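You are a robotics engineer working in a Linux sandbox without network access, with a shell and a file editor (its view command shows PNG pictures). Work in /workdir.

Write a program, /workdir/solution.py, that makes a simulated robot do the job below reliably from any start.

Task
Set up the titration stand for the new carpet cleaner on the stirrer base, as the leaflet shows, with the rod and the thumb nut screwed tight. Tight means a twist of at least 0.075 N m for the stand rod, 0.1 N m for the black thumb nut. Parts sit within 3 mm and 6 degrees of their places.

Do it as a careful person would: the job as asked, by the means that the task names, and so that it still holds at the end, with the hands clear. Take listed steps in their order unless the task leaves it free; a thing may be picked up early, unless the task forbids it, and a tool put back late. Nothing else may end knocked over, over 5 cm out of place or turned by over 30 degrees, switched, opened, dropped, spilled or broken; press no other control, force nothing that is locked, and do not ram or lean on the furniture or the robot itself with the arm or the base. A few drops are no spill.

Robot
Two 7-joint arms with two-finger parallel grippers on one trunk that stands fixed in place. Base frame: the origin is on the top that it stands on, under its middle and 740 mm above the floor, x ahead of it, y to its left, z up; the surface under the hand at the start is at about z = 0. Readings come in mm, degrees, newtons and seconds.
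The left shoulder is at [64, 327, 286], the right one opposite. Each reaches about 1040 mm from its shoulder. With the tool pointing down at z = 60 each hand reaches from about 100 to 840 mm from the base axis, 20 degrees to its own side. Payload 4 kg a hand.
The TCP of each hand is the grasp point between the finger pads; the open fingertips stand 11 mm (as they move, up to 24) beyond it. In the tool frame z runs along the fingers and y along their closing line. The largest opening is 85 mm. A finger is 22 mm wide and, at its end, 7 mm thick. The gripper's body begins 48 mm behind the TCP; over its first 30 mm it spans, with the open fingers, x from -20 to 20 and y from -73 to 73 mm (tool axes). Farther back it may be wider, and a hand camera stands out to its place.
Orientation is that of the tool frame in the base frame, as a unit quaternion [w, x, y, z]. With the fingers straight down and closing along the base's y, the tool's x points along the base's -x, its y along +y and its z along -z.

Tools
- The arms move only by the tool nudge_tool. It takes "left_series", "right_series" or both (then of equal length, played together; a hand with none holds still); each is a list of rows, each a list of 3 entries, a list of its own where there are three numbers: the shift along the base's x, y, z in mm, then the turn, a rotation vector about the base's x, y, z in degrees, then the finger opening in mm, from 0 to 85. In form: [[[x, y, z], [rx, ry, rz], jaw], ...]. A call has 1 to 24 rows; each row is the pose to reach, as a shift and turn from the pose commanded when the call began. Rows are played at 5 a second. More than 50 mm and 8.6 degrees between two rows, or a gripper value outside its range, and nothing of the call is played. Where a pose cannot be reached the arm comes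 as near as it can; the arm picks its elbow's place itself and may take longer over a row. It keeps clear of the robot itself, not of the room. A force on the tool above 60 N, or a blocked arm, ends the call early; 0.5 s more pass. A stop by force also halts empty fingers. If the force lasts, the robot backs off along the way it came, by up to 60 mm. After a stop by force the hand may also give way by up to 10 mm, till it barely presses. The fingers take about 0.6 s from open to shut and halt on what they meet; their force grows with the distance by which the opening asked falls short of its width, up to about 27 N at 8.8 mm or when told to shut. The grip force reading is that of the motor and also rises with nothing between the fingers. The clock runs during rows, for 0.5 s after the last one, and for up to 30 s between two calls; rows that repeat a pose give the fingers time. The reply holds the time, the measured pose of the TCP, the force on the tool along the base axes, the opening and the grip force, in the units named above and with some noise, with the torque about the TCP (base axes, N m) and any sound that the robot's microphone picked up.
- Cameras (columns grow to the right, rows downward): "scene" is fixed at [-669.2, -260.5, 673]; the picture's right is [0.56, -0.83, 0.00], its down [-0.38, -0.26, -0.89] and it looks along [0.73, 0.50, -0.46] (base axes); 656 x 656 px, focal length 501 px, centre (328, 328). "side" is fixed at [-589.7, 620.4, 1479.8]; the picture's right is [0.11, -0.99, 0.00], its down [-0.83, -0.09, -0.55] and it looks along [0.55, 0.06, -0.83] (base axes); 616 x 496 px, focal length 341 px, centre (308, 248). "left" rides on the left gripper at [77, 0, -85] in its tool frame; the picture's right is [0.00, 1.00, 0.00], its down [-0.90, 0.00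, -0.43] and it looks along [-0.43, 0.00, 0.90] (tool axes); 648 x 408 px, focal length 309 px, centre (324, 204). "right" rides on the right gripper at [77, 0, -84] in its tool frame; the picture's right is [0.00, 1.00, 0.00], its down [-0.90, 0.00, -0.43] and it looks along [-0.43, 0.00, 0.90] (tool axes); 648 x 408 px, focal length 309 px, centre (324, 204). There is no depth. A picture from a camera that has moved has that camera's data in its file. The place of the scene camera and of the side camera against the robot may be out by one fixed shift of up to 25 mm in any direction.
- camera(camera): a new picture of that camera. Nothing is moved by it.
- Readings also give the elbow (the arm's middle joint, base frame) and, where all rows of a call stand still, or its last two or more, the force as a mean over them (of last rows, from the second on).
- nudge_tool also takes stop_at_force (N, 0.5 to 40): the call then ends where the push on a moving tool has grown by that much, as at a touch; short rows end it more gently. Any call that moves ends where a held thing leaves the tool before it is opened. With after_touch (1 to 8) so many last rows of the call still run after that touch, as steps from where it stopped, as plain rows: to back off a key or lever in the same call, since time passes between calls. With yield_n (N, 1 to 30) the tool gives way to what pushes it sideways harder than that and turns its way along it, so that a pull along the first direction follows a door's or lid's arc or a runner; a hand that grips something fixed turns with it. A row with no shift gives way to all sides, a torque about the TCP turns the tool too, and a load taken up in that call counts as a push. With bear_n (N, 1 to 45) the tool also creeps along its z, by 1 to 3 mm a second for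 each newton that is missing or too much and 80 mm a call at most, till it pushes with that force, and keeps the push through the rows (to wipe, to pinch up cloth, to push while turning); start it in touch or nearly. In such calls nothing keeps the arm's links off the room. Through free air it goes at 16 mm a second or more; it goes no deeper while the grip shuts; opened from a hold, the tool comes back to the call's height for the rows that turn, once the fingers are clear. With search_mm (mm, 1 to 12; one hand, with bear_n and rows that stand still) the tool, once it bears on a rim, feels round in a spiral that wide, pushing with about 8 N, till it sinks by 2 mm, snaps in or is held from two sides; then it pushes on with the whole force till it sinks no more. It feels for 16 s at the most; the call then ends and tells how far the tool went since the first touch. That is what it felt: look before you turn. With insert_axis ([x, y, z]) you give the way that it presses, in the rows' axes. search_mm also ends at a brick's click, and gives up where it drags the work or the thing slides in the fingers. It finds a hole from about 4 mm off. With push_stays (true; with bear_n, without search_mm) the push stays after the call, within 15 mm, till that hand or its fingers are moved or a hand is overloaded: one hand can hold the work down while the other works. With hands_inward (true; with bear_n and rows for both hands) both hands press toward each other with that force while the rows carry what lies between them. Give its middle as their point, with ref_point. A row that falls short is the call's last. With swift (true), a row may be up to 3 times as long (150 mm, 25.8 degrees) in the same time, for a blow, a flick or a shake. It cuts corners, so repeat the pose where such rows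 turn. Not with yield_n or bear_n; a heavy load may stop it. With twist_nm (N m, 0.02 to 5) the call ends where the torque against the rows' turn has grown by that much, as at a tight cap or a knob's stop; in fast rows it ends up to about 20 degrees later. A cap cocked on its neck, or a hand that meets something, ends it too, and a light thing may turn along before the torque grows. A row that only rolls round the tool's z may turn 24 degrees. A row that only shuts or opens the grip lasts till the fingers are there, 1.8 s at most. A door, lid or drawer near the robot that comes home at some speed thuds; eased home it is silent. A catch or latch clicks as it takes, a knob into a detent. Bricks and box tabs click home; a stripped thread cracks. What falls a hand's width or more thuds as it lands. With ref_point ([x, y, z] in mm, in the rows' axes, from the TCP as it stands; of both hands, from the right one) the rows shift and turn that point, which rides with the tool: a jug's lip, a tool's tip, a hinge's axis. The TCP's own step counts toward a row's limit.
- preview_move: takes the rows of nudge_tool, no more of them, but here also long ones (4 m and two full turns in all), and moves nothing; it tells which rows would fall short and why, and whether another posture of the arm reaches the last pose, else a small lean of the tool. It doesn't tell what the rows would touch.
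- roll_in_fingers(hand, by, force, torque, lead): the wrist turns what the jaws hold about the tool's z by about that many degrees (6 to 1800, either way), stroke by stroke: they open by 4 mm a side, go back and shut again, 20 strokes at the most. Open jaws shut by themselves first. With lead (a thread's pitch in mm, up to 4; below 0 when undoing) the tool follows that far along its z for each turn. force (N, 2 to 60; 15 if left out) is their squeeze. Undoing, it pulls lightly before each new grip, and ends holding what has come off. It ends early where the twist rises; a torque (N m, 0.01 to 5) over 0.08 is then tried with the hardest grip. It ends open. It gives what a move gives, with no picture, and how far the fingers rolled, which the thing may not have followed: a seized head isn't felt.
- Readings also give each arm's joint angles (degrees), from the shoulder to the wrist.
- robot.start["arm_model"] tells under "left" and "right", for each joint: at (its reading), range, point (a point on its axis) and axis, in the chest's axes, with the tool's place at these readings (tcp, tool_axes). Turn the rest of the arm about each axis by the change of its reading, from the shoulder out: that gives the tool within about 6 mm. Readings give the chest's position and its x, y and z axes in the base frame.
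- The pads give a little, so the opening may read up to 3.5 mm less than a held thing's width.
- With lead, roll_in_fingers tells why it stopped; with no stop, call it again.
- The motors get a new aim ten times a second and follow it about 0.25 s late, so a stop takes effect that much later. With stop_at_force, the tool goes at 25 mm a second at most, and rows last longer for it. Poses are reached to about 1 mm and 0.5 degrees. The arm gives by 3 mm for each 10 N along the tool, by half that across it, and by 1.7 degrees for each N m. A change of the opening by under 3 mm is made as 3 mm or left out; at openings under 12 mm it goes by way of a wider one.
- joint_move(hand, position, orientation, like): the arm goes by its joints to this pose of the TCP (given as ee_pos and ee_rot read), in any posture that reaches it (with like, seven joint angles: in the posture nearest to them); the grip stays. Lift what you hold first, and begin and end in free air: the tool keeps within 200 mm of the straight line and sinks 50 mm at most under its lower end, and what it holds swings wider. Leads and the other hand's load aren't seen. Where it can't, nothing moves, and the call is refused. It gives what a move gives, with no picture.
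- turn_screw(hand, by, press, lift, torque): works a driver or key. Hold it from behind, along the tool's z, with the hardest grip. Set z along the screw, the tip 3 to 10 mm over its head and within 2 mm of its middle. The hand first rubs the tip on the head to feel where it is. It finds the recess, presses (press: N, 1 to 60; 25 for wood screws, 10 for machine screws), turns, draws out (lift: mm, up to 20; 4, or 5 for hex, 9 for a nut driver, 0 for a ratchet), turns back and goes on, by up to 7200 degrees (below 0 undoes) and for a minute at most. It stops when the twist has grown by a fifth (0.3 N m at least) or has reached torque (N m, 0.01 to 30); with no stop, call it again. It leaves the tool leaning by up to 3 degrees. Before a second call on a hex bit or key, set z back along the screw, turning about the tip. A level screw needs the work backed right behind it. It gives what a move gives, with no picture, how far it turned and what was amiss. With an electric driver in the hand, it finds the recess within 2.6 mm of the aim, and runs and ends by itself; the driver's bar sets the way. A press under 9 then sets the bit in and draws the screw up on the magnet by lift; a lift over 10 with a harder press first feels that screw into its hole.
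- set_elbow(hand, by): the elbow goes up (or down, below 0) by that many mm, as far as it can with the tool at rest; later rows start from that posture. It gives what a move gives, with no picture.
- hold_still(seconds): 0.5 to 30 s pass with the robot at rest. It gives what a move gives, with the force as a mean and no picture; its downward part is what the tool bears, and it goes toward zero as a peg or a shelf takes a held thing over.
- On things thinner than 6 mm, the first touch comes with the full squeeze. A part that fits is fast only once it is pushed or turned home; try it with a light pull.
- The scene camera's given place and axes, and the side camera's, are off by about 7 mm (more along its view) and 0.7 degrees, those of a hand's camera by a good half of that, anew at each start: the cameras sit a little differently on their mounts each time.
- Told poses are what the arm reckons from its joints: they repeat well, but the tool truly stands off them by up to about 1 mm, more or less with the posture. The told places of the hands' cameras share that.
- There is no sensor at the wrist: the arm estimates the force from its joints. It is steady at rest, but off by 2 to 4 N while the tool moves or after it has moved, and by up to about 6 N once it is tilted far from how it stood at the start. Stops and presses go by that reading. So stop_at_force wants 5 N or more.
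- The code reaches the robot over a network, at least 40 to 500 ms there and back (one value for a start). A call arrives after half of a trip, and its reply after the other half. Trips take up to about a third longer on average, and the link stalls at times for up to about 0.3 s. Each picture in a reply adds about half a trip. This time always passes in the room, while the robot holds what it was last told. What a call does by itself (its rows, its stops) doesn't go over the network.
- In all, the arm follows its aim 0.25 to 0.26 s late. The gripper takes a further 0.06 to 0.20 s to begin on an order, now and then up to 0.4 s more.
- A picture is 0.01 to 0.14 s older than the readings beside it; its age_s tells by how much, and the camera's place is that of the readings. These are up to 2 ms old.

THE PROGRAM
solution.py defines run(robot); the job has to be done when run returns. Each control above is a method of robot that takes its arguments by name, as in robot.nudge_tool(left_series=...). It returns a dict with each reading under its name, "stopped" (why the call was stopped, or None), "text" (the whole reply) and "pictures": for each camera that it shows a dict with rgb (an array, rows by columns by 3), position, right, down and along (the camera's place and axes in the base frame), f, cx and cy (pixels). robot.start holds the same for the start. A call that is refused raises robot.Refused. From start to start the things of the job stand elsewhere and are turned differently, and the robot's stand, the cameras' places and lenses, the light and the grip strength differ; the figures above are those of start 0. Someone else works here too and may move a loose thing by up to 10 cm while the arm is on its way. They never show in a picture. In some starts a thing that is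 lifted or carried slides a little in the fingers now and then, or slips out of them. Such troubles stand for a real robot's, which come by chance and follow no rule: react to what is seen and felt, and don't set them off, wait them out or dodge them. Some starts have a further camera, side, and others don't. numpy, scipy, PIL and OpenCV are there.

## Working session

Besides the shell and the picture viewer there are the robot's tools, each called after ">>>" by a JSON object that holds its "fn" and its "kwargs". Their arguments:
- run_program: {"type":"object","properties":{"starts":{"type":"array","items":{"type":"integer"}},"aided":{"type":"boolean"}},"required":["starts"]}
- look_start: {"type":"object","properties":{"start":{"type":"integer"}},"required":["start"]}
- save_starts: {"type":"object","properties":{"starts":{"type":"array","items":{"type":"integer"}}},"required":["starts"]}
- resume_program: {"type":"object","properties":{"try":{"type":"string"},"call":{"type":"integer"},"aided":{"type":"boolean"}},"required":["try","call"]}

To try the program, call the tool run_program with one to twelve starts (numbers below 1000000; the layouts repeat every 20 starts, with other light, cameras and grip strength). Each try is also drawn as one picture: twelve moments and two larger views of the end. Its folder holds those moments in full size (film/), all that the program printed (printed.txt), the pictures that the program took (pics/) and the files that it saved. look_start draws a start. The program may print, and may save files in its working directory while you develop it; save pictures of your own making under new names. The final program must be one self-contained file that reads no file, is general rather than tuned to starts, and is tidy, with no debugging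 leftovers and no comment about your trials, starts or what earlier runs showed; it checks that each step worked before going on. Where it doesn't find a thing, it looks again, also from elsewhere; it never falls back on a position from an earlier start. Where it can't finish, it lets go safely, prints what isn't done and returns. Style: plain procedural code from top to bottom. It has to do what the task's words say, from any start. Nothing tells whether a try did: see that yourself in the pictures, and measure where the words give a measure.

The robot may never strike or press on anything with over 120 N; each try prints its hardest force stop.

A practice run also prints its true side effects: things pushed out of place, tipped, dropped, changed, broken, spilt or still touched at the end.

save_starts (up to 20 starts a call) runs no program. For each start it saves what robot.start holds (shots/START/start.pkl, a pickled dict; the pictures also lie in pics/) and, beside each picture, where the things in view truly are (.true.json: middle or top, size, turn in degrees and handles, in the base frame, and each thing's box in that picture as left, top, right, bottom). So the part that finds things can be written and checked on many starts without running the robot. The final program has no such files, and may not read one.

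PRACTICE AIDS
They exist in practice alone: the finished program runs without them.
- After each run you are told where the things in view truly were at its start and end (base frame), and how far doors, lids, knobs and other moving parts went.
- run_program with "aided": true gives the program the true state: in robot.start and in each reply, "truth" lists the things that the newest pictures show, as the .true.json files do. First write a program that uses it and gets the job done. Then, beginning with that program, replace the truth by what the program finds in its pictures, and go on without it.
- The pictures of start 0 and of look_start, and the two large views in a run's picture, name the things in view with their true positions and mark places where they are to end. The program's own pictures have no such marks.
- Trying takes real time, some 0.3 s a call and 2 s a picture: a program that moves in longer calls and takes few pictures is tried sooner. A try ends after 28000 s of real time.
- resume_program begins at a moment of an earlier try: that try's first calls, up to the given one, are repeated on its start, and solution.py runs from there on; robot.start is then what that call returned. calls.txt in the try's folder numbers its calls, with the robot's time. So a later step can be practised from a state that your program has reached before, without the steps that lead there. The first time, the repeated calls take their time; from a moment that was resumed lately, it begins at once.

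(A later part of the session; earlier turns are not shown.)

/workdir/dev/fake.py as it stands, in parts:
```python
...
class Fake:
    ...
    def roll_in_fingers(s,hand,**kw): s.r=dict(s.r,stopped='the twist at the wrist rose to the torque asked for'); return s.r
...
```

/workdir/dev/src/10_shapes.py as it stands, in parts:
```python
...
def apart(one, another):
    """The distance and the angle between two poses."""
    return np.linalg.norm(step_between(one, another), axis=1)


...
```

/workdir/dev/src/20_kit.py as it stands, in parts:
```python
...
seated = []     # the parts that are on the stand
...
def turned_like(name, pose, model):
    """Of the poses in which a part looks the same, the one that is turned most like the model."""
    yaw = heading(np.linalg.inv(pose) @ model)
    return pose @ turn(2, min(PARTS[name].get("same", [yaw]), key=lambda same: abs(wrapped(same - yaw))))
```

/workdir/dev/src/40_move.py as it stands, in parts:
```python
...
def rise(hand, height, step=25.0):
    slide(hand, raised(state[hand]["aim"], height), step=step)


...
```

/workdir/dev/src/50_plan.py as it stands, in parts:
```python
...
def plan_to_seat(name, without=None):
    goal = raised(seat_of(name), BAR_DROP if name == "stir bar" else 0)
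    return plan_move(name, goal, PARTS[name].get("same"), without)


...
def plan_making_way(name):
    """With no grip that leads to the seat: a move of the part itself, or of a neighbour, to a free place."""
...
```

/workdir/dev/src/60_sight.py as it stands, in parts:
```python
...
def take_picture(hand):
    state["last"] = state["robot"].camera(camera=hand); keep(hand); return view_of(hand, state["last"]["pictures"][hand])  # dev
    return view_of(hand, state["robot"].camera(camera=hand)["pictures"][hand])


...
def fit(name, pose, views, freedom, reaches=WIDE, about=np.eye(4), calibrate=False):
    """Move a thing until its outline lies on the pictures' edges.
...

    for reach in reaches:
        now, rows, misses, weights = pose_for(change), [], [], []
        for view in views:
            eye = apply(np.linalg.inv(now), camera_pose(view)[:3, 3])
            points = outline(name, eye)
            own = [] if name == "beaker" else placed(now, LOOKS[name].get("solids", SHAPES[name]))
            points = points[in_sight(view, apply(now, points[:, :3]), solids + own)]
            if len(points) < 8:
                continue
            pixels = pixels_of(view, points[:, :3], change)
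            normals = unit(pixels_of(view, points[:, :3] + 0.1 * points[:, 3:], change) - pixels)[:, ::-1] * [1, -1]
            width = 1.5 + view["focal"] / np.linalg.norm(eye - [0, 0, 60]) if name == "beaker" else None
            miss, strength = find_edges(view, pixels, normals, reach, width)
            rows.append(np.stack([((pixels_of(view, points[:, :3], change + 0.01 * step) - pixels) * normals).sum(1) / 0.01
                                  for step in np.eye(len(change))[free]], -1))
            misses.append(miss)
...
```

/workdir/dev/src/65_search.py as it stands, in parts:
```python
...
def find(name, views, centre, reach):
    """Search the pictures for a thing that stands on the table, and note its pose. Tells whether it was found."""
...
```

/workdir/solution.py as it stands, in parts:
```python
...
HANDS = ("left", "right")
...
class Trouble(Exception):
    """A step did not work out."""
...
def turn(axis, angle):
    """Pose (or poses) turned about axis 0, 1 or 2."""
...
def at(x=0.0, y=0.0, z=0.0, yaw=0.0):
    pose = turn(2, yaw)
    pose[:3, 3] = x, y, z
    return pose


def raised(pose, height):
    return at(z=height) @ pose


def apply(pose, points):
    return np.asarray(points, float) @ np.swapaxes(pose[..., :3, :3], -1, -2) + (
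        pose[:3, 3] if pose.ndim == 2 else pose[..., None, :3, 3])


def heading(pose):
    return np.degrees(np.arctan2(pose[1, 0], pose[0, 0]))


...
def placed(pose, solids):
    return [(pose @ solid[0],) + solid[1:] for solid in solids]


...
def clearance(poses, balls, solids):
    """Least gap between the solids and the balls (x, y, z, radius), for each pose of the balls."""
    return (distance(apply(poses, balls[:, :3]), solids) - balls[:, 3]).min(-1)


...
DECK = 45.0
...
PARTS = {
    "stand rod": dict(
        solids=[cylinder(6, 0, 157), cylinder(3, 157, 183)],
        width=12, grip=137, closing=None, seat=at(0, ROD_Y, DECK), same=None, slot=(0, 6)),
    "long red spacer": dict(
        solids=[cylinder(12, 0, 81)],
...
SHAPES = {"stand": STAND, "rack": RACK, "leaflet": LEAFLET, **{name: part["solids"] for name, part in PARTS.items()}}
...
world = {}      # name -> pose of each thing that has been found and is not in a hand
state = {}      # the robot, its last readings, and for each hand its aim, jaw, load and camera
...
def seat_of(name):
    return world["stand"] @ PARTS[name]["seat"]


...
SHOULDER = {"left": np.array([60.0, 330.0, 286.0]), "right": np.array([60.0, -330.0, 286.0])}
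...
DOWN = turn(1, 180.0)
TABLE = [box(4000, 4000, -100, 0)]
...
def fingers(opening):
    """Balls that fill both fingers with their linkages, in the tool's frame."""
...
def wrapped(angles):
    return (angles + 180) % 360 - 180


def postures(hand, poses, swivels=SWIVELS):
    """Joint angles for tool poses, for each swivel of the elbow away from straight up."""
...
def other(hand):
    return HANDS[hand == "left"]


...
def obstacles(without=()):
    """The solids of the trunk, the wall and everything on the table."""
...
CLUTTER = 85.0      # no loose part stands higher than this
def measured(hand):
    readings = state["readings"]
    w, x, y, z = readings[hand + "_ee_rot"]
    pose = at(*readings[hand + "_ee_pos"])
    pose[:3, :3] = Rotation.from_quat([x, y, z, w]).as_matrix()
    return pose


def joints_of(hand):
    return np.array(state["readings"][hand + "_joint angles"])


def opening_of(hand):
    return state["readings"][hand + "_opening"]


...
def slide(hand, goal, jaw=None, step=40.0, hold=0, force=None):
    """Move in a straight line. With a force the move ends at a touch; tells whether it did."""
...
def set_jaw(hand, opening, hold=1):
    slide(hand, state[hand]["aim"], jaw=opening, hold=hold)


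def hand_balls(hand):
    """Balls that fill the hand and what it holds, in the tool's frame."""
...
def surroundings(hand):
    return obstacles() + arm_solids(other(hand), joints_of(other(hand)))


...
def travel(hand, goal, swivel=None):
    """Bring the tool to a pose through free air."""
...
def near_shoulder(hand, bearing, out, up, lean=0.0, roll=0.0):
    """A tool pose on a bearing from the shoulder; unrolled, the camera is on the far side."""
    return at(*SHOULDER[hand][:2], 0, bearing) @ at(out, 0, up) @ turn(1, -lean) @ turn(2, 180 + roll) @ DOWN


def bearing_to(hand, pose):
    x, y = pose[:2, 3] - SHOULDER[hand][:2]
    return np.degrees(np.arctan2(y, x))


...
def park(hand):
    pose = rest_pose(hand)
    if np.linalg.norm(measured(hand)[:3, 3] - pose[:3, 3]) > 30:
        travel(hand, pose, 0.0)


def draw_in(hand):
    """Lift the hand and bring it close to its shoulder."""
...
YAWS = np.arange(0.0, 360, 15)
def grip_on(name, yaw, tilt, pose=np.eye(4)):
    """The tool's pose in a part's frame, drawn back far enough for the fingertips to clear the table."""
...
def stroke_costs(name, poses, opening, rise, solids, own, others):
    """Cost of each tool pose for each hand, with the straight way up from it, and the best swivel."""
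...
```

```bash
cd /workdir; cat > dev/src/70_survey.py <<'E'


# ---------------------------------------------------------------- looking round

# Bearings and distances from each shoulder, from which the hand cameras cover the table.
FAN = {"left": [(-15, 290), (15, 290), (45, 290), (30, 580), (7, 580), (-16, 580), (-40, 580), (-72, 330)],
       "right": [(-20, 330), (10, 330), (40, 330), (75, 250), (55, 540), (25, 580)]}
AHEAD = np.array([400.0, 100.0, 0.0])
# Loose parts in the order of the search: those that are found rule out places for the less marked ones.
LOOSE = ["electrode head", "burette arm", "long red spacer", "yellow vial", "green vial", "short black spacer",
         "thumb nut", "beaker", "stir bar"]


def look_from(hand, pose):
    """A list with the picture from a tool pose; it is empty where the hand cannot safely get there."""
    if clearance(pose, hand_balls(hand), surroundings(hand)) < 30:
        return []
    try:
        travel(hand, pose)
    except Trouble:
        return []
    return [take_picture(hand)]


def look_at(hand, target, span, elevation, roll):
    """Look at a point from a distance; with no roll, the camera looks away from the shoulder."""
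    pose = at(*target, bearing_to(hand, at(*target)) + 180 + roll) @ turn(1, elevation - 64.5) @ DOWN
    return look_from(hand, pose @ at(0.43 * span - 77, 0, 85 - 0.903 * span))


def sweep_table(swing_by=0.0, lean=25.0):
    views = []
    for hand in HANDS:
        park(other(hand))
        for bearing, out in FAN[hand]:
            views += look_from(hand, near_shoulder(hand, bearing + swing_by, out, 350 if out > 500 else 380, lean))
    return views


def find_stand():
    views = []
    for hand, bearing, out in (("left", -45, 290), ("left", -20, 290), ("left", -60, 400), ("right", 40, 330)):
        views += look_from(hand, near_shoulder(hand, bearing, out, 380, 25))
        if views and find("stand", views[-1:], AHEAD, 500):
            return views
    raise Trouble("the stirrer base was not found")


def calibrate(views):
    """Fit each camera's mount to its pictures of the stand, and make both arms agree on the stand's place."""
    fitted = {}
    for hand in HANDS:
        own = [view for view in views if view["hand"] == hand]
        if own:
            pose, support = fit("stand", world["stand"], own, (8, 8, 0.5, 0, 0, 8), (14, 10, 7, 5, 3, 2, 1.5, 1.5),
                                calibrate=True)
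            note("calibrate", hand, len(own), "%.2f" % support, miss("stand", pose), state[hand]["mount"])  # dev
            if support > 0.5:
                fitted[hand] = pose
            else:
                state[hand]["mount"] = np.zeros(6)
    if fitted:
        mean = np.mean(list(fitted.values()), axis=0)
        world["stand"] = at(*mean[:2, 3], 0, heading(mean))
    for hand, pose in fitted.items():
        change = world["stand"][:3, 3] - pose[:3, 3]
        state[hand]["shift"] = state[hand]["shift"] + change
        state[hand]["aim"] = at(*change) @ state[hand]["aim"]
    return len(fitted) == 2


def find_all(names, views):
    """Find things all over the table, with more pictures from elsewhere where some are missing."""
    for swing_by, lean in ((12, 10), (-10, 35), (None, None)):
        names = [name for name in names if not find(name, views, apply(world["stand"], [-100, 0, 0]), 520)]
        if not names:
            return
        if lean:
            views += sweep_table(swing_by, lean)
    raise Trouble("not found: " + ", ".join(names))


def find_furniture(views):
    find_all(["rack", "leaflet"], views)
    for name, part in PARTS.items():
        if "slot" in part:
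            world[name] = world["rack"] @ part["slot"]
    state["clutter"] = CLUTTER


def survey():
    for hand in HANDS:
        draw_in(hand)
    views = find_stand() + sweep_table()
    calibrate(views)
    find_furniture(views)
    close_views = []
    for hand in HANDS[::-1]:
        park(other(hand))
        for roll, elevation, span in ((-135, 70, 270), (-70, 60, 270), (0, 88, 250), (0, 55, 270), (70, 60, 270), (135, 70, 270)):
            close_views += look_at(hand, apply(world["stand"], [0, 0, DECK]), span, elevation, roll)
    if not calibrate(views + close_views):
        raise Trouble("the stirrer base could not be measured")
    find_furniture(views)
    find_all(LOOSE, views)


def recognise(name, pose, views, freedom=FLAT):
    """Whether the pictures show a part at about this pose; if so, note where it is exactly."""
    pose, support = fit(name, pose, views, freedom)
    note("    recognise", name, "%.2f" % support, miss(name, pose))  # dev
    if support > LOOKS[name].get("sure", 0.52):
        world[name] = pose
    return support > LOOKS[name].get("sure", 0.52)


def look_for(name, centre):
    """Find a part that is not where it was thought to be: first close by, then all over the table."""
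    world.pop(name, None)
    known = [seat_of(name)] + ([world["rack"] @ PARTS[name]["slot"]] if "slot" in PARTS[name] else [])
    for hand in sorted(HANDS, key=lambda hand: np.linalg.norm(centre - SHOULDER[hand])):
        park(other(hand))
        views = []
        for roll, elevation, span in ((0, 70, 330), (-80, 70, 330), (80, 70, 330), (0, 88, 400), (180, 75, 400)):
            more = look_at(hand, centre * [1, 1, 0], span, elevation, roll)
            views += more
            if more and (any(recognise(name, pose, views) for pose in known)
                         or (name in LOOSE and find(name, views, centre * [1, 1, 0], 160))):
                return
    if name not in LOOSE:
        raise Trouble(f"the {name} was not found")
    find_all([name], sweep_table())


def check_surroundings(name, view):
    """Make sure that a part and its neighbours are still where the grip was planned for."""
    before = world[name]
    for thing in LOOSE:
        if thing != name and thing in world and thing not in seated and apart(world[thing], before)[0] < 150:
            if fit(thing, world[thing], [view], FLAT)[1] < 0.2:
                state["lost"][thing] = world.pop(thing)[:3, 3]
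                raise Trouble(f"the {thing} is not where it was")
    if not recognise(name, before, [view], FLAT if "same" in PARTS[name] else (8, 8, 0, 0, 0, 0)):
        state["lost"][name] = world.pop(name)[:3, 3]
        raise Trouble(f"the {name} is not where it was")
    if max(apart(world[name], before)) > 5:
        raise Trouble(f"the {name} has shifted")


def check_stand(view):
    """Measure the stand afresh from where the hand is; what is on it goes along."""
    before = world["stand"]
    pose, support = fit("stand", before, [view], (1, 1, 0, 0, 0, 0.5), NARROW)
    note("    stand %.2f" % support, (np.linalg.inv(before) @ pose)[:2, 3], "%.2f" % heading(np.linalg.inv(before) @ pose))  # dev
    if support > 0.45:
        for name in ["stand"] + seated:
            world[name] = pose @ np.linalg.inv(before) @ world[name]
    if "electrode head" in seated:
        recognise("electrode head", world["electrode head"], [view], (0.5, 0.5, 0, 0, 0, 0.5))
E
cat > dev/src/80_job.py <<'E'


# ---------------------------------------------------------------- handling the parts

# Sideways steps that are tried in turn when a part catches on a rim.
PECKS = [np.zeros(2)] + [radius * np.array([np.cos(angle), np.sin(angle)])
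                         for radius, first in ((0.6, 0), (1.2, 30), (1.9, 0)) for angle in np.radians(np.arange(first, 360, 60))]
STROKE = 150.0      # how far the wrist rolls at a time when screwing


def holds(hand, name):
    return abs(opening_of(hand) - PARTS[name]["width"] + 1) < 4


def check_hold(hand, freedom):
    """Check that the hand still has its part, and measure where the part lies in the fingers. Gives the picture."""
    name, hold = state[hand]["load"]
    if not holds(hand, name):
        raise Trouble(f"the {name} slipped")
    view, grip = take_picture(hand), np.linalg.inv(hold)
    about = at(*grip[:3, 3], np.degrees(np.arctan2(-grip[0, 1], grip[1, 1])))
    pose, support = fit(name, view["tool"] @ hold, [view], freedom, WIDE, about)
    note("    hold", name, "%.2f" % support, "op", opening_of(hand), (np.linalg.inv(view["tool"] @ hold @ about) @ pose @ about)[:3, 3], miss(name, pose))  # dev
    if support > 0.35 and name != "stir bar":
        hold = np.linalg.inv(view["tool"]) @ pose
    state[hand]["load"] = name, hold
    view["screens"] += placed(view["tool"] @ hold, SHAPES[name])
    return view


def pick(name, plan):
    hand, width = plan["hand"], PARTS[name]["width"]
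    note("plan", name, hand, "tilt", plan["tilt"], "cost %.1f" % plan["cost"], plan["point"], plan["opening"], np.array(plan["swivels"]))  # dev
    park(other(hand))
    set_jaw(hand, plan["opening"], hold=0)
    travel(hand, raised(world[name] @ plan["grip"], plan["above"]), plan["swivels"][0])
    check_surroundings(name, take_picture(hand))
    slide(hand, raised(world[name] @ plan["grip"], plan["low"]))
    check_surroundings(name, take_picture(hand))
    grasp = world[name] @ plan["grip"]
    slide(hand, raised(grasp, plan["low"]))
    if slide(hand, grasp, step=10, force=10):
        raise Trouble(f"the fingers met something at the {name}")
    set_jaw(hand, max(0.0, width - 12), hold=2)
    if not holds(hand, name):
        set_jaw(hand, plan["opening"])
        raise Trouble(f"the fingers did not close on the {name}")
    state[hand]["origin"] = world.pop(name), plan
    state[hand]["load"] = name, np.linalg.inv(measured(hand)) @ state[hand]["origin"][0]
    if name in seated:
        seated.remove(name)
    check_hold(hand, (0, 2, 0, 0, 0, 3 if "same" in PARTS[name] else 0))
    slide(hand, raised(grasp, plan["lift"]), step=20)
    check_hold(hand, (0, 0.5, 3, 0, 0, 0))


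def lower(hand, goal, slack):
    """Lower the held part to within the slack of its goal, feeling sideways where it catches on a rim."""
    centre, aside, level, tries = np.zeros(2), np.zeros(2), np.inf, 0
    while True:
        tool = at(*aside) @ goal @ np.linalg.inv(state[hand]["load"][1])
        slide(hand, raised(tool, state[hand]["aim"][2, 3] - tool[2, 3]))
        slide(hand, raised(tool, -3), step=2, force=7)
        short = measured(hand)[2, 3] - tool[2, 3]
        note("    down %.1f" % short, aside, measured(hand)[:2, 3] - tool[:2, 3], state["readings"][hand + "_ft_force"], state["readings"]["stopped"])  # dev
        if short < slack:
            return short
        rise(hand, 4)
        if short < level - 4:
            centre, level, tries = aside, short, 0
            check_hold(hand, (0, 0.3, 3, 0, 0, 0))
        if tries == len(PECKS):
            raise Trouble(f"the {state[hand]['load'][0]} does not go down")
        aside, tries = centre + PECKS[tries], tries + 1


def let_go(hand, pose, height):
    """Open the fingers and rise, leaving the part at this pose."""
    name = state[hand]["load"][0]
    set_jaw(hand, PARTS[name]["width"] + (4 if name == "stir bar" else 8))
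    state[hand]["load"], world[name] = None, pose
    rise(hand, height)


def put(name, plan, place=None):
    """Carry the held part to a place on the table or, with none, to its seat."""
    hand, drop = plan["hand"], BAR_DROP if name == "stir bar" and place is None else 0.0

    def goal():
        return (seat_of(name) if place is None else place) @ turn(2, plan["turn"])

    def over_goal(height):
        return raised(goal() @ np.linalg.inv(state[hand]["load"][1]), drop + height)

    travel(hand, over_goal(plan["hover"]), plan["swivels"][1])
    view = check_hold(hand, (0, 0.5, 3, 0, 0, 0))
    if place is None:
        check_stand(view)
    slide(hand, over_goal(plan["hover"]))
    if drop:
        if slide(hand, over_goal(0), step=10, force=8):
            raise Trouble("the fingers met the beaker")
        short = 0.0
    else:
        short = lower(hand, goal(), PARTS[name].get("screw", (0, 4.5))[1])
    let_go(hand, raised(goal(), short if "screw" in PARTS[name] else 0), plan["hover"])
    note("SEAT", name, miss(name, world[name]))  # dev
    if not recognise(name, world[name], [take_picture(hand)], (3, 3, 0, 0, 0, 4 if "same" in PARTS[name] else 0)):
        note("UNSEEN", name)  # dev


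def screw(name):
    """Turn a part that stands on its thread down until it is tight."""
    part, seat = PARTS[name], seat_of(name)
    opening = part["width"] + 10
    grips = seat @ np.array([[grip_on(name, part["grips"][0], yaw - roll, 0.0) for roll in np.arange(0.0, STROKE + 1, 15)]
                             for yaw in YAWS])
    costs, choices = stroke_costs(name, grips, opening, 70, obstacles(without=[name]), [])[0], []
    for hand in HANDS:
        smooth = np.abs(np.diff(postures(hand, grips)[:, :, 0, 6], axis=1)).max(-1) < 30
        total = np.where(smooth, costs[hand].mean(-1) + costs[hand].max(-1), np.inf)
        choices.append((total.min(), hand, total.argmin()))
    cost, hand, best = min(choices)
    note("screw", name, hand, cost)  # dev
    if not np.isfinite(cost):
        raise Trouble(f"no hand can turn the {name}")
    park(other(hand))
    set_jaw(hand, opening, hold=0)
    travel(hand, raised(grips[best, 0], 75), 0.0)
    for _ in range(40):
        height = max(world[name][2, 3] - seat[2, 3], -1.0)
        if slide(hand, raised(grips[best, 0], height), opening, step=10, force=10 if measured(hand)[2, 3] > grips[best, 0, 2, 3] + 20 else None):
            raise Trouble(f"the fingers met something at the {name}")
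        reply = state["readings"] = state["robot"].roll_in_fingers(hand=hand, by=STROKE, force=15, torque=part["screw"][0], lead=1.0)
        state[hand]["aim"] = measured(hand)
        world[name] = raised(world[name], -reply["fingers rolled"] / 360)
        if reply["stopped"]:
            break
    note("  screwed", name, "%.1f" % (world[name][2, 3] - seat[2, 3]), reply["stopped"], reply["fingers rolled"], reply[hand + "_ft_torque"])  # dev
    rise(hand, 70)
    if "torque asked for" not in str(reply["stopped"]) or world[name][2, 3] > seat[2, 3] + 2.5:
        raise Trouble(f"the {name} did not come tight on its seat")
    world[name] = seat


def put_back(hand):
    """Set what the hand holds down where it came from."""
    name, hold = state[hand]["load"]
    origin, plan = state[hand]["origin"]
    travel(hand, raised(origin @ np.linalg.inv(hold), plan["lift"] + (0 if holds(hand, name) else 50)), plan["swivels"][0])
    tool = origin @ np.linalg.inv(hold)
    slide(hand, raised(tool, -3), step=2, force=7)
    let_go(hand, origin, plan["lift"])


def recover():
    """After trouble: bring the hands up and free them, and find the parts that went astray."""
    for hand in HANDS:
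        name, hold = state[hand]["load"] or (None, None)
        if name and opening_of(hand) < max(state[hand]["jaw"], 0) + 2.5:
            state["lost"][name], state[hand]["load"] = (measured(hand) @ hold)[:3, 3], None
        column = raised(state[hand]["aim"], np.zeros(1)[0])
        while clearance(column, hand_balls(hand), obstacles() + TABLE) < 30 and column[2, 3] < 420:
            column = raised(column, 10)
        if column[2, 3] > state[hand]["aim"][2, 3]:
            slide(hand, column, step=10, force=20)
        if state[hand]["load"]:
            put_back(hand)
    for name in list(state["lost"]):
        look_for(name, state["lost"][name])
        del state["lost"][name]


def is_on_seat(name):
    off = (np.linalg.inv(seat_of(name)) @ world[name])[:3, 3]
    askew = apart(world[name], turned_like(name, seat_of(name), world[name]))[1]
    if name == "stir bar":
        return np.linalg.norm(off) < 25
    return np.linalg.norm(off[:2]) < 3 and off[2] < PARTS[name].get("screw", (0, 3))[1] and askew < 5


def install(name):
    """Bring one part to its seat, starting over after any trouble."""
    troubled = False
    for _ in range(8):
        try:
            if troubled:
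                recover()
                troubled = False
            if not is_on_seat(name):
                plan = plan_to_seat(name)
                mover, plan, place = (name, plan, None) if plan else plan_making_way(name)
                pick(mover, plan)
                put(mover, plan, place)
            if is_on_seat(name):
                if name not in seated:
                    seated.append(name)
                if "screw" in PARTS[name]:
                    screw(name)
                return
        except Trouble as trouble:
            print(f"{name}: {trouble}")
            note("TROUBLE", name, trouble)  # dev
            troubled = True
    raise Trouble(f"the {name} could not be set up")


def run(robot):
    world.clear()
    seated.clear()
    state.update(robot=robot, readings=robot.start, clutter=285.0, lost={})
    for hand in HANDS:
        state[hand] = dict(jaw=85.0, load=None, mount=np.zeros(6), shift=np.zeros(3))
        state[hand]["aim"] = measured(hand)
    to_do = list(PARTS)
    try:
        survey()
        while to_do:
            install(to_do[0])
            to_do.pop(0)
    except Trouble as trouble:
        print(f"Stopped: {trouble}. Not done: {', '.join(to_do)}.")
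        note("STOPPED", trouble)  # dev
    try:
        state["lost"].clear()
        recover()
        for hand in HANDS:
            park(hand)
    except Trouble as trouble:
        print(f"The hands could not be drawn back: {trouble}.")
    report()  # dev
    if not to_do:
        print("The titration stand is set up.")
E
cat > dev/src/90_dev.py <<'E'


# ---------------------------------------------------------------- development only
import pickle, sys, time
TRUE = {'titration beaker':'beaker','large stir bar':'stir bar','long red spacer':'long red spacer','short black spacer':'short black spacer','electrode head':'electrode head','plug-head pH electrode':'pH electrode','temperature probe':'temperature probe','short burette':'burette','burette arm':'burette arm','burette funnel':'funnel','green cleaner vial':'green vial','yellow cleaner vial':'yellow vial','stand rod':'stand rod','black thumb nut':'thumb nut','leaflet':'leaflet','titration stirrer base':'stand'}
np.set_printoptions(precision=1, suppress=True, linewidth=200)
SEEN = {}
def note(*a):
    with open('log.txt', 'a') as f: print('%6.1f' % state['readings']['time_s'], *a, file=f)
def keep(hand):
    r = state['last']
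    for t in r.get('truth') or []:
        if t['name'] in TRUE and 'centre' in t:
            n = TRUE[t['name']]
            SEEN[n] = at(t['centre'][0], t['centre'][1], t['foot_top_z'][0], t['yaw']) @ at(y={'stand': 6.5, 'burette': -4.5, 'leaflet': -96.5}.get(n, 0)), t['tilt']
    if 'stand' in SEEN: SEEN['rack'] = SEEN['stand'][0] @ at(250, 40), 0
    f = sys._getframe(2)
    m = dict(hand=hand, tag='%s:%s' % (f.f_code.co_name, f.f_locals.get('name', '')), caller=f.f_back.f_code.co_name, pic=r['pictures'][hand], truth=r.get('truth'), tool=at(*-state[hand]['shift']) @ measured(hand), opening=opening_of(hand), joints={h: joints_of(h) for h in HANDS}, load=state[hand]['load'], world=dict(world), seated=list(seated), t=state['readings']['time_s'], cal={h: (state[h]['mount'].copy(), state[h]['shift'].copy()) for h in HANDS})
    with open('meta.pkl', 'ab') as f: pickle.dump(m, f)
def miss(name, pose):
    if name not in SEEN: return ''
    return 'err %s yaw %.0f tilt %s' % (pose[:3, 3] - SEEN[name][0][:3, 3], wrapped(heading(pose) - heading(SEEN[name][0])), SEEN[name][1])
def report():
    note('END cpu %.0f' % time.process_time())
E
cat > dev/build.sh <<'E'
#!/bin/sh
# build.sh [final]
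if [ "$1" = final ]; then
  cat /workdir/dev/src/[1-8]*.py | grep -v '# dev$' > /workdir/solution.py
else
  cat /workdir/dev/src/*.py > /workdir/solution.py
fi
python3 -m py_compile /workdir/solution.py; wc -l /workdir/solution.py
E
sed -i 's/            if len(points) < 8:/            if len(points) < 16:/' dev/src/60_sight.py
sh dev/build.sh; python3 -m pyflakes solution.py 2>/dev/null | head
```

```text
1395 /workdir/solution.py
```

>>> {"fn": "run_program", "kwargs": {"starts": [1,5,11], "aided": true}}

```text
start 1: the program ran to its end; ended at 1152 s after 460 calls; force stops 0; side effects: none; picture: runs/022_start1/film.png
truly, at the start (base frame, mm): titration beaker middle [462.0, 296.0, 41.0], turned -43.0 degrees; large stir bar middle [428.0, -28.0, 4.0], turned -89.0 degrees; long red spacer middle [351.0, 208.0, 41.0], turned 2.0 degrees; short black spacer middle [178.0, 370.0, 25.0], turned 97.0 degrees; electrode head middle [366.0, 100.0, 10.0], turned -100.0 degrees; plug-head pH electrode middle [355.0, -445.0, 77.0], turned -90.0 degrees; temperature probe middle [355.0, -495.0, 78.0], turned -90.0 degrees; short burette middle [359.0, -345.0, 140.0], turned -90.0 degrees; burette arm middle [479.0, -135.0, 6.0], turned 0.0 degrees; burette funnel middle [355.0, -395.0, 98.0], turned -90.0 degrees; green cleaner vial middle [349.0, 383.0, 33.0], turned 58.0 degrees; yellow cleaner vial middle [285.0, 176.0, 33.0], turned -52.0 degrees; stand rod middle [355.0, -295.0, 98.0], turned -90.0 degrees; black thumb nut middle [433.0, -396.0, 10.0], turned 83.0 degrees; leaflet middle [618.0, -4.0, 133.0], turned -89.0 degrees; titration stirrer base middle [308.0, -145.0, 75.0], turned -90.0 degrees
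truly, at the end (base frame, mm): titration beaker middle [296.0, -145.0, 86.0], turned -90.0 degrees; large stir bar middle [296.0, -147.0, 53.0], turned -90.0 degrees; long red spacer middle [385.0, -146.0, 86.0], turned 50.0 degrees; short black spacer middle [385.0, -144.0, 171.0], turned -160.0 degrees; electrode head middle [334.0, -146.0, 136.0], turned -90.0 degrees; plug-head pH electrode middle [286.0, -132.0, 129.0], turned 75.0 degrees; temperature probe middle [286.0, -161.0, 130.0], turned -14.0 degrees; short burette middle [318.0, -145.0, 192.0], turned -90.0 degrees; burette arm middle [350.0, -146.0, 201.0], turned -90.0 degrees; burette funnel middle [314.0, -145.0, 278.0], turned -45.0 degrees; green cleaner vial middle [252.0, -87.0, 78.0], turned -171.0 degrees; yellow cleaner vial middle [252.0, -204.0, 78.0], turned -128.0 degrees; black thumb nut middle [385.0, -145.0, 217.0], turned 33.0 degrees
The titration stand is set up.

start 5: the program ran to its end; ended at 1129 s after 464 calls; force stops 0; side effects: none; picture: runs/022_start5/film.png
truly, at the start (base frame, mm): titration beaker middle [458.0, 469.0, 41.0], turned -128.0 degrees; large stir bar middle [627.0, 311.0, 4.0], turned 52.0 degrees; long red spacer middle [521.0, 170.0, 41.0], turned 73.0 degrees; short black spacer middle [437.0, 574.0, 25.0], turned 67.0 degrees; electrode head middle [664.0, 470.0, 10.0], turned 159.0 degrees; plug-head pH electrode middle [184.0, -35.0, 77.0], turned -135.0 degrees; temperature probe middle [149.0, -71.0, 78.0], turned -135.0 degrees; short burette middle [258.0, 32.0, 140.0], turned -135.0 degrees; burette arm middle [370.0, 18.0, 6.0], turned -146.0 degrees; burette funnel middle [219.0, 0.0, 98.0], turned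 -135.0 degrees; green cleaner vial middle [252.0, 428.0, 33.0], turned 156.0 degrees; yellow cleaner vial middle [563.0, 356.0, 33.0], turned -151.0 degrees; stand rod middle [290.0, 71.0, 98.0], turned -135.0 degrees; black thumb nut middle [205.0, 247.0, 10.0], turned 176.0 degrees; titration stirrer base middle [363.0, 210.0, 75.0], turned -135.0 degrees; leaflet middle [700.0, 113.0, 133.0], turned -135.0 degrees
truly, at the end (base frame, mm): titration beaker middle [354.0, 219.0, 86.0], turned -133.0 degrees; large stir bar middle [364.0, 210.0, 53.0], turned 49.0 degrees; long red spacer middle [418.0, 156.0, 86.0], turned 0.0 degrees; short black spacer middle [418.0, 155.0, 171.0], turned 9.0 degrees; electrode head middle [381.0, 191.0, 136.0], turned -135.0 degrees; plug-head pH electrode middle [358.0, 234.0, 129.0], turned 30.0 degrees; temperature probe middle [337.0, 213.0, 130.0], turned -75.0 degrees; short burette middle [369.0, 202.0, 192.0], turned -134.0 degrees; burette arm middle [393.0, 180.0, 201.0], turned -135.0 degrees; burette funnel middle [367.0, 205.0, 278.0], turned -105.0 degrees; green cleaner vial middle [364.0, 290.0, 78.0], turned -174.0 degrees; yellow cleaner vial middle [283.0, 209.0, 78.0], turned 74.0 degrees; stand rod middle [417.0, 156.0, 137.0], turned -50.0 degrees; black thumb nut middle [417.0, 156.0, 217.0], turned 70.0 degrees; tissue box middle [198.0, -389.0, 85.0], turned -123.0 degrees
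truly, parts that move: light switch rocker turns from -7 (shut) to 7 (open) degrees: 7 at the start, 7 to 7 on the way, 7 at the end
electrode head: the left hand did not get where it was sent
electrode head: the electrode head is not where it was
The titration stand is set up.

start 11: the program ran to its end; ended at 1183 s after 465 calls; force stops 0; side effects: none; picture: runs/022_start11/film.png
truly, at the start (base frame, mm): titration beaker middle [605.0, 297.0, 41.0], turned -17.0 degrees; long red spacer middle [812.0, 493.0, 41.0], turned 67.0 degrees; short black spacer middle [502.0, 239.0, 25.0], turned -60.0 degrees; electrode head middle [680.0, 510.0, 10.0], turned 7.0 degrees; plug-head pH electrode middle [184.0, -35.0, 77.0], turned -135.0 degrees; temperature probe middle [148.0, -71.0, 78.0], turned -135.0 degrees; short burette middle [258.0, 32.0, 140.0], turned -135.0 degrees; burette arm middle [499.0, 488.0, 6.0], turned 125.0 degrees; burette funnel middle [219.0, 0.0, 98.0], turned -135.0 degrees; green cleaner vial middle [453.0, 401.0, 33.0], turned 119.0 degrees; yellow cleaner vial middle [452.0, 326.0, 33.0], turned 63.0 degrees; stand rod middle [290.0, 71.0, 98.0], turned -135.0 degrees; black thumb nut middle [326.0, -87.0, 10.0], turned 105.0 degrees; titration stirrer base middle [363.0, 210.0, 75.0], turned -135.0 degrees; leaflet middle [698.0, 123.0, 133.0], turned -136.0 degrees
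truly, at the end (base frame, mm): titration beaker middle [355.0, 220.0, 86.0], turned -138.0 degrees; large stir bar middle [362.0, 211.0, 53.0], turned 67.0 degrees; long red spacer middle [417.0, 156.0, 86.0], turned -6.0 degrees; short black spacer middle [417.0, 155.0, 171.0], turned -126.0 degrees; electrode head middle [382.0, 192.0, 136.0], turned -136.0 degrees; plug-head pH electrode middle [360.0, 236.0, 129.0], turned 29.0 degrees; temperature probe middle [339.0, 215.0, 130.0], turned -61.0 degrees; short burette middle [371.0, 203.0, 192.0], turned -135.0 degrees; burette arm middle [393.0, 181.0, 201.0], turned 44.0 degrees; burette funnel middle [368.0, 207.0, 278.0], turned -106.0 degrees; green cleaner vial middle [365.0, 290.0, 78.0], turned 162.0 degrees; yellow cleaner vial middle [283.0, 210.0, 78.0], turned -34.0 degrees; stand rod middle [417.0, 155.0, 137.0], turned -53.0 degrees; tissue box middle [198.0, -389.0, 85.0], turned -123.0 degrees
truly, parts that move: light switch rocker turns from -7 (shut) to 7 (open) degrees: 7 at the start, 7 to 7 on the way, 7 at the end
beaker: the beaker is not where it was
stir bar: the right hand did not get where it was sent
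The titration stand is set up.
```

```bash
cd /workdir/runs; grep -v "find " 022_start1/log.txt | cut -c1-190
```

```text
  67.4 calibrate left 9 0.86 err [-0.5  0.9 -0.1] yaw -0 tilt 0 [ 2.5  0.4 -8.1 -0.   0.2 -0.1]
  67.4 calibrate right 6 0.89 err [ 0.3 -1.3  0.1] yaw -0 tilt 0 [-1.  -0.7  5.5 -0.2 -0.4  0.1]
 140.7 calibrate left 15 0.89 err [ 0.8 -0.4  0.1] yaw -0 tilt 0 [ 2.   0.4 -8.   0.   0.3 -0.2]
 140.7 calibrate right 11 0.90 err [-1.4 -0.4  0.3] yaw 0 tilt 0 [-1.1  0.5  5.9 -0.2 -0.4  0. ]
 140.7 plan stand rod right tilt 0.0 cost 1.9 (0, 137) 30 [0. 0.]
 187.9     recognise stand rod 0.78 err [-1.1 -0.   0. ] yaw 0 tilt 0
 188.9     recognise stand rod 0.83 err [-1.1 -0.2  0. ] yaw 0 tilt 0
 194.8     hold stand rod 0.75 op 12.0 [0.  0.1 0. ] err [-1.1 -0.2  0. ] yaw 0 tilt 0
 196.9     hold stand rod 0.80 op 12.0 [-0.   0.1 -0.3] err [-1.1  0.3 -0. ] yaw -0 tilt 0
 200.7     hold stand rod 0.84 op 12.0 [-0.   0.3 -1.2] err [-1.  -1.  -1.2] yaw 0 tilt 0
 200.7     stand 0.87 [-0.3  0.1] -0.02
 213.7     down 4.9 [0. 0.] [-0.4 -0.3] [-1.4, 1.0, 0.5] stopped in row 6 (right hand): the force on the tool changed by as much as was asked; the commanded pose now lies on the row's line, 
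 216.4 SEAT stand rod err [ -0.4  -0.2 -85.1] yaw -0 tilt 0
 216.4     recognise stand rod 0.93 err [-1.4 -0.6 -1.1] yaw -1 tilt 0
 216.4 screw stand rod right 1.2626238787045607
 422.9   screwed stand rod -1.1 the twist at the wrist rose to the torque asked for 53.0 [-0.13, 0.08, 0.12]
 424.1 plan long red spacer right tilt -24.0 cost 6.0 (0, 68) 41.5 [0. 0.]
 431.4     recognise long red spacer 0.84 err [ 0.8 -1.   0. ] yaw -5 tilt 0
 432.6     recognise long red spacer 0.74 err [ 0.3 -0.7  0. ] yaw -5 tilt 0
 437.2     hold long red spacer 0.70 op 23.5 [0.  0.4 0. ] err [-0.3 -1.  -0. ] yaw -5 tilt 0
 439.0     hold long red spacer 0.75 op 23.5 [ 0.  -0.5 -1. ] err [ 0.1 -1.2 -0.9] yaw -5 tilt 0
 446.9     hold long red spacer 0.81 op 23.5 [-0.  -0.4  0.6] err [-0.4  0.3  0.2] yaw -5 tilt 0
 446.9     stand 0.84 [-0.  -0.2] 0.13
 473.1     down -0.0 [0. 0.] [0.3 0. ] [0.6, 0.0, -0.4] stopped in row 23 (right hand): the force on the tool changed by as much as was asked; the commanded pose now lies on the row's line, 
 477.0 SEAT long red spacer err [  -0.6    1.1 -201. ] yaw -5 tilt 0
 477.0     recognise long red spacer 0.78 err [-0.6 -0.3  0. ] yaw -5 tilt 0
 477.0 plan beaker left tilt 0.0 cost 1.6 (0, 70) 78 [0. 0.]
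 489.4     recognise beaker 0.91 err [-0.9 -0.5  0. ] yaw -0 tilt 0
 490.5     recognise beaker 0.93 err [-0.9 -0.6  0. ] yaw -0 tilt 0
 494.9     hold beaker 0.80 op 60.5 [ 0.  -0.6  0. ] err [-0.9 -1.   0. ] yaw 0 tilt 0
 496.8     hold beaker 0.81 op 60.5 [-0.   0.1 -0.8] err [-0.8 -0.2 -0.3] yaw 0 tilt 0
 502.2     hold beaker 0.53 op 60.5 [-0.   0.1  0.8] err [-0.3 -0.2 -0.4] yaw 0 tilt 0
 502.2     stand 0.87 [0.6 0.2] -0.03
 511.5     down -0.1 [0. 0.] [ 0.4 -0.3] [-1.1, 0.2, 4.9] None
 514.4 SEAT beaker err [  0.4  -0.7 -57. ] yaw 0 tilt 0
 514.4     recognise beaker 0.62 err [-0.4 -0.5  0. ] yaw -1 tilt 0
 514.4 plan stir bar left tilt 0.0 cost 7.5 (0, 4) 26 [0. 0.]
 522.5     recognise stir bar 0.81 err [-0.9  0.2  0. ] yaw 0 tilt 0
 524.2     recognise stir bar 0.74 err [-1.1  0.5  0. ] yaw 0 tilt 0
 528.5     hold stir bar nan op 8.4 [-0. -0.  0.] err [-1.1  0.5 -0. ] yaw 0 tilt 0
 530.5     hold stir bar nan op 8.4 [-0. -0. -0.] err [-0.4  0.6 -0.1] yaw -1 tilt 0
 534.6     hold stir bar nan op 8.4 [-0. -0. -0.] err [-0.9 -0.3 -0.3] yaw 0 tilt 0
 534.6     stand 0.86 [-0.1  0.1] -0.09
 540.6 SEAT stir bar err [ -0.5   0.4 -89. ] yaw -0 tilt 0
 540.6     recognise stir bar 0.41 err [-0.2  0.3  0. ] yaw -2 tilt 0
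 540.6 UNSEEN stir bar
 540.6 plan electrode head right tilt -12.0 cost 2.6 (26, 10) 76 [0. 0.]
 559.5     recognise electrode head 0.89 err [-0.3 -0.4  0. ] yaw -0 tilt 0
 560.8     recognise electrode head 0.93 err [-0.6 -0.5  0. ] yaw -0 tilt 0
 565.2     hold electrode head 0.91 op 58.0 [-0.  1.  0.] err [-0.8 -0.2 -0. ] yaw -0 tilt 0
 567.3     hold electrode head 0.88 op 58.0 [-0.  -0.1  0.2] err [ 0.1 -0.5  0.4] yaw -0 tilt 0
 572.1     hold electrode head 0.91 op 58.0 [-0.   0.  -0.1] err [-0.7 -0.7 -0.5] yaw -0 tilt 0
 572.1     stand 0.92 [0.  0.4] 0.04
 580.6     down 75.6 [0. 0.] [0.4 0.1] [-0.1, -0.1, -0.7] stopped in row 6 (right hand): the force on the tool changed by as much as was asked; the commanded pose now lies on the row's line,
 581.4     hold electrode head 0.92 op 58.0 [-0.  -0.1  0. ] err [-1.2 -0.3 -0.6] yaw 0 tilt 0
 592.6     down 0.0 [0. 0.] [0.1 0.1] [-0.1, 0.5, 0.6] stopped in row 22 (right hand): the force on the tool changed by as much as was asked; the commanded pose now lies on the row's line, a
 595.8 SEAT electrode head err [ -1.4  -0.6 -80. ] yaw 0 tilt 0
 595.8     recognise electrode head 0.82 err [-0.4 -0.6  0. ] yaw 0 tilt 0
 595.8 plan temperature probe right tilt 0.0 cost 2.0 (0, 108) 32 [0. 0.]
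 602.7     recognise temperature probe 0.84 err [-0.6  0.9  0. ] yaw 0 tilt 0
 603.7     recognise temperature probe 0.83 err [-0.9  0.7  0. ] yaw 0 tilt 0
 608.8     hold temperature probe 0.71 op 13.7 [0.  0.7 0. ] err [-0.4  1.2  0. ] yaw 0 tilt 0
 610.9     hold temperature probe 0.73 op 13.7 [ 0.  -0.4 -0.2] err [-1.   1.5 -0.6] yaw 0 tilt 0
 617.1     hold temperature probe 0.76 op 13.7 [ 0.  -0.   0.8] err [ 0.2 -0.   1.1] yaw 0 tilt 0
 617.1     stand 0.87 [-0.6 -0.5] -0.03
 617.1     recognise electrode head 0.82 err [-0.5 -0.5  0. ] yaw 0 tilt 0
 631.9     down 0.9 [0. 0.] [-0.4  0.1] [-0.1, -0.1, 0.0] stopped in row 13 (right hand): the force on the tool changed by as much as was asked; the commanded pose now lies on the row's line
 634.7 SEAT temperature probe err [  -0.    -0.3 -101. ] yaw 0 tilt 0
 634.7     recognise temperature probe 0.78 err [-0.8 -0.2  0. ] yaw 0 tilt 0
 634.7 plan pH electrode right tilt 0.0 cost 2.1 (0, 112) 35.6 [0. 0.]
 641.0     recognise pH electrode 0.86 err [-0.8  1.1  0. ] yaw 0 tilt 0
 642.0     recognise pH electrode 0.82 err [-1.   1.1  0. ] yaw 0 tilt 0
 647.1     hold pH electrode 0.65 op 17.1 [-0.   0.8  0. ] err [-0.8  0.9  0. ] yaw 0 tilt 0
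 649.2     hold pH electrode 0.61 op 17.1 [ 0.  -0.3 -0.4] err [-1.5  1.2 -0.1] yaw 0 tilt 0
 659.2     hold pH electrode 0.47 op 17.1 [ 0.  -0.8  1.8] err [0.4 0.4 1.3] yaw 0 tilt 0
 659.2     stand 0.89 [ 0.3 -0.3] 0.01
 659.2     recognise electrode head 0.92 err [-0.7 -0.9  0. ] yaw 0 tilt 0
 674.2     down 1.7 [0. 0.] [-0.5  0.3] [0.9, 1.0, 0.1] stopped in row 15 (right hand): the force on the tool changed by as much as was asked; the commanded pose now lies on the row's line, 
 677.1 SEAT pH electrode err [   0.2    0.2 -106. ] yaw 0 tilt 0
 677.1     recognise pH electrode 0.76 err [-0.6 -0.2  0. ] yaw 0 tilt 0
 677.1 plan short black spacer right tilt 12.0 cost 5.5 (0, 36) 41.5 [0. 0.]
 687.3     recognise short black spacer 0.89 err [ 0.2 -0.6  0. ] yaw -97 tilt 0
 688.7     recognise short black spacer 0.81 err [-0.5 -0.2  0. ] yaw -97 tilt 0
 693.0     hold short black spacer 0.68 op 23.5 [ 0.   0.8 -0. ] err [-0.9  0.1 -0. ] yaw -96 tilt 0
 695.0     hold short black spacer 0.61 op 23.5 [ 0.   0.  -0.3] err [-0.5  0.1 -0.5] yaw -96 tilt 0
 703.1     hold short black spacer 0.75 op 23.5 [-0.  -0.6  0.1] err [-0.1  0.   0. ] yaw -96 tilt 1
 703.1     stand 0.82 [-0.4  0.4] 0.07
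 703.1     recognise electrode head 0.96 err [-0.9  0.   0. ] yaw -1 tilt 0
 717.7     down 0.5 [0. 0.] [0.1 0.3] [0.7, -0.5, 1.4] stopped in row 12 (right hand): the force on the tool changed by as much as was asked; the commanded pose now lies on the row's line, a
 720.6 SEAT short black spacer err [   0.8    0.1 -101. ] yaw -96 tilt 1
 720.6     recognise short black spacer 0.75 err [-0.9 -1.2  0. ] yaw -96 tilt 0
 720.6 plan burette right tilt 0.0 cost 0.9 (0, 146) 30 [0. 0.]
 724.4     recognise burette 0.83 err [-0.5  0.5  0. ] yaw -0 tilt 0
 725.5     recognise burette 0.77 err [-0.5  0.4  0. ] yaw 0 tilt 0
 730.4     hold burette 0.76 op 12.0 [-0.   0.1  0. ] err [-0.4  0.3  0. ] yaw 0 tilt 0
 732.1     hold burette 0.75 op 12.0 [-0.   0.1 -0.8] err [-1.1  0.2 -1.1] yaw 0 tilt 0
 736.6     hold burette 0.68 op 12.0 [-0.   0.4  0.4] err [-1.2 -1.  -0.1] yaw 0 tilt 0
 736.6     stand 0.86 [0.4 0.2] 0.00
 736.6     recognise electrode head 0.74 err [-0.7 -0.1  0. ] yaw -0 tilt 0
 746.8     down -0.2 [0. 0.] [0.5 0.5] [0.3, -0.7, 1.4] stopped in row 13 (right hand): the force on the tool changed by as much as was asked; the commanded pose now lies on the row's line, 
 749.3 SEAT burette err [ -0.6  -0.3 -63. ] yaw 1 tilt 0
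 749.3     recognise burette 0.85 err [-0.1 -0.9  0. ] yaw 0 tilt 0
 749.3 plan burette arm right tilt 0.0 cost 4.4 (0, 6) 48 [0. 0.]
 758.0     recognise burette arm 0.89 err [-1.1  0.1  0. ] yaw -0 tilt 0
 759.5     recognise burette arm 0.96 err [-0.5 -0.1  0. ] yaw -0 tilt 0
 763.9     hold burette arm 0.95 op 30.0 [-0.   0.2 -0. ] err [-0.3 -0.1  0. ] yaw -0 tilt 0
 766.1     hold burette arm 0.87 op 30.0 [-0.   0.2 -0.2] err [-0.1 -0.6  0.2] yaw -0 tilt 0
 774.8     hold burette arm 0.94 op 30.0 [-0.   0.6  0.1] err [-0.7 -0.5  0.3] yaw -0 tilt 0
 774.8     stand 0.83 [ 0.  -0.4] -0.00
 774.8     recognise electrode head 0.48 err [-1.6 -0.   0. ] yaw -0 tilt 0
 788.9     down 0.3 [0. 0.] [-0.  -0.1] [-1.0, 0.1, 0.9] stopped in row 10 (right hand): the force on the tool changed by as much as was asked; the commanded pose now lies on the row's line,
 791.6 SEAT burette arm err [ -1.4  -0.  -96. ] yaw -0 tilt 0
 791.6     recognise burette arm 0.87 err [-0.9 -0.7  0. ] yaw -0 tilt 0
 791.6 plan thumb nut right tilt 12.0 cost 5.4 (0, 18) 47.5 [0. 0.]
 796.0     recognise thumb nut 0.76 err [-1.4  0.5  0. ] yaw -84 tilt 0
 797.3     recognise thumb nut 0.57 err [-1.   0.7  0. ] yaw -84 tilt 0
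 801.4     hold thumb nut 0.45 op 29.7 [-0.   0.8 -0. ] err [-1.1 -0.  -0. ] yaw -84 tilt 0
 803.3     hold thumb nut 0.51 op 29.7 [-0.  -0.2  1. ] err [-0.3  0.2  0.6] yaw -84 tilt 0
 808.0     hold thumb nut 0.48 op 29.7 [ 0.  -0.1 -0.7] err [-0.4  0.   0.4] yaw -85 tilt 0
 808.0     stand 0.87 [-0.2  0.2] -0.01
 808.0     recognise electrode head 0.76 err [-1.   0.1  0. ] yaw 0 tilt 0
 815.8     down 6.7 [0. 0.] [-0.1  0.3] [-1.1, -1.3, -0.1] stopped in row 3 (right hand): the force on the tool changed by as much as was asked; the commanded pose now lies on the row's line
 818.0 SEAT thumb nut err [ -0.1  -0.2 -39.3] yaw -85 tilt 0
 818.0     recognise thumb nut 0.68 err [-0.2 -0.   0.7] yaw -84 tilt 0
 818.0 screw thumb nut right 6.6975377877744755
1027.5   screwed thumb nut 0.6 the twist at the wrist rose to the torque asked for 101.0 [-0.02, 0.12, 0.04]
1028.8 plan funnel right tilt 0.0 cost 2.2 (0, 44) 54 [0. 0.]
1032.2     recognise funnel 0.89 err [-1.2  0.7  0. ] yaw 0 tilt 0
1033.2     recognise funnel 0.92 err [-1.1  0.9  0. ] yaw 0 tilt 0
1037.4     hold funnel 0.86 op 34.7 [-0.   0.6  0. ] err [-1.2  1.2  0. ] yaw 0 tilt 1
1038.8     hold funnel 0.87 op 34.7 [-0.  -0.2  0.2] err [-1.   0.9  0.6] yaw 0 tilt 1
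1044.2     hold funnel 0.81 op 34.7 [0.  0.2 0.4] err [-0.6  0.4  0.5] yaw 0 tilt 1
1044.2     stand 0.87 [-0. -0.] -0.02
1044.2     recognise electrode head 0.71 err [-0.8  0.2  0. ] yaw 0 tilt 0
1053.0     down 0.5 [0. 0.] [0.8 0.6] [-1.2, -0.7, 7.3] None
1055.8 SEAT funnel err [ -0.2   0.  -49. ] yaw 0 tilt 1
1055.8     recognise funnel 0.93 err [-0.8 -1.   0. ] yaw 0 tilt 0
1055.8 plan yellow vial left tilt 12.0 cost 2.5 (0, 48) 43 [0. 0.]
1070.4     recognise yellow vial 0.87 err [-0.3 -0.5  0. ] yaw 53 tilt 0
1071.4     recognise yellow vial 0.78 err [-0.2 -0.3  0. ] yaw 53 tilt 0
1076.1     hold yellow vial 0.77 op 24.9 [ 0.  -0.9  0. ] err [-0.8 -0.5 -0. ] yaw 53 tilt 0
1077.9     hold yellow vial 0.71 op 24.9 [-0.  -0.1 -0.3] err [-0.7 -0.6 -0. ] yaw 53 tilt 0
1086.7     hold yellow vial 0.67 op 24.9 [0.  1.  0.7] err [-0.8 -0.5  0.2] yaw 53 tilt 1
1086.7     stand 0.89 [ 0.4 -0.2] 0.10
1086.7     recognise electrode head 0.88 err [-0.6  0.5  0. ] yaw 0 tilt 0
1096.5     down 0.4 [0. 0.] [-0. -1.] [-1.5, 2.0, 6.0] None
1099.4 SEAT yellow vial err [  0.5  -1.8 -63. ] yaw 53 tilt 1
1099.4     recognise yellow vial 0.87 err [-1.1 -0.2  0. ] yaw 53 tilt 0
1099.4 plan green vial left tilt 12.0 cost 2.9 (0, 48) 43 [  0. -15.]
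1110.8     recognise green vial 0.74 err [-0.3 -0.1  0. ] yaw -69 tilt 0
1111.8     recognise green vial 0.70 err [-0.7 -0.1  0. ] yaw -69 tilt 0
1116.7     hold green vial 0.66 op 24.9 [-0.  -0.7  0. ] err [-0.7 -0.4  0. ] yaw -69 tilt 0
1118.5     hold green vial 0.66 op 24.9 [ 0.   0.1 -0.3] err [-0.4 -0.4 -0.1] yaw -69 tilt 0
1127.4     hold green vial 0.79 op 24.9 [ 0.   1.4 -0.1] err [-0.2 -0.5 -0.4] yaw -69 tilt 0
1127.4     stand 0.88 [-0.1  0.2] -0.19
1127.4     recognise electrode head 0.49 err [-0.3  0.1  0. ] yaw 0 tilt 0
1137.5     down -0.4 [0. 0.] [ 0.3 -0.7] [-1.1, -0.3, 2.3] None
1139.9 SEAT green vial err [ -0.3  -1.4 -63. ] yaw -69 tilt 0
1139.9     recognise green vial 0.80 err [-0.7 -0.8  0. ] yaw -69 tilt 0
1152.0 END cpu 47
```

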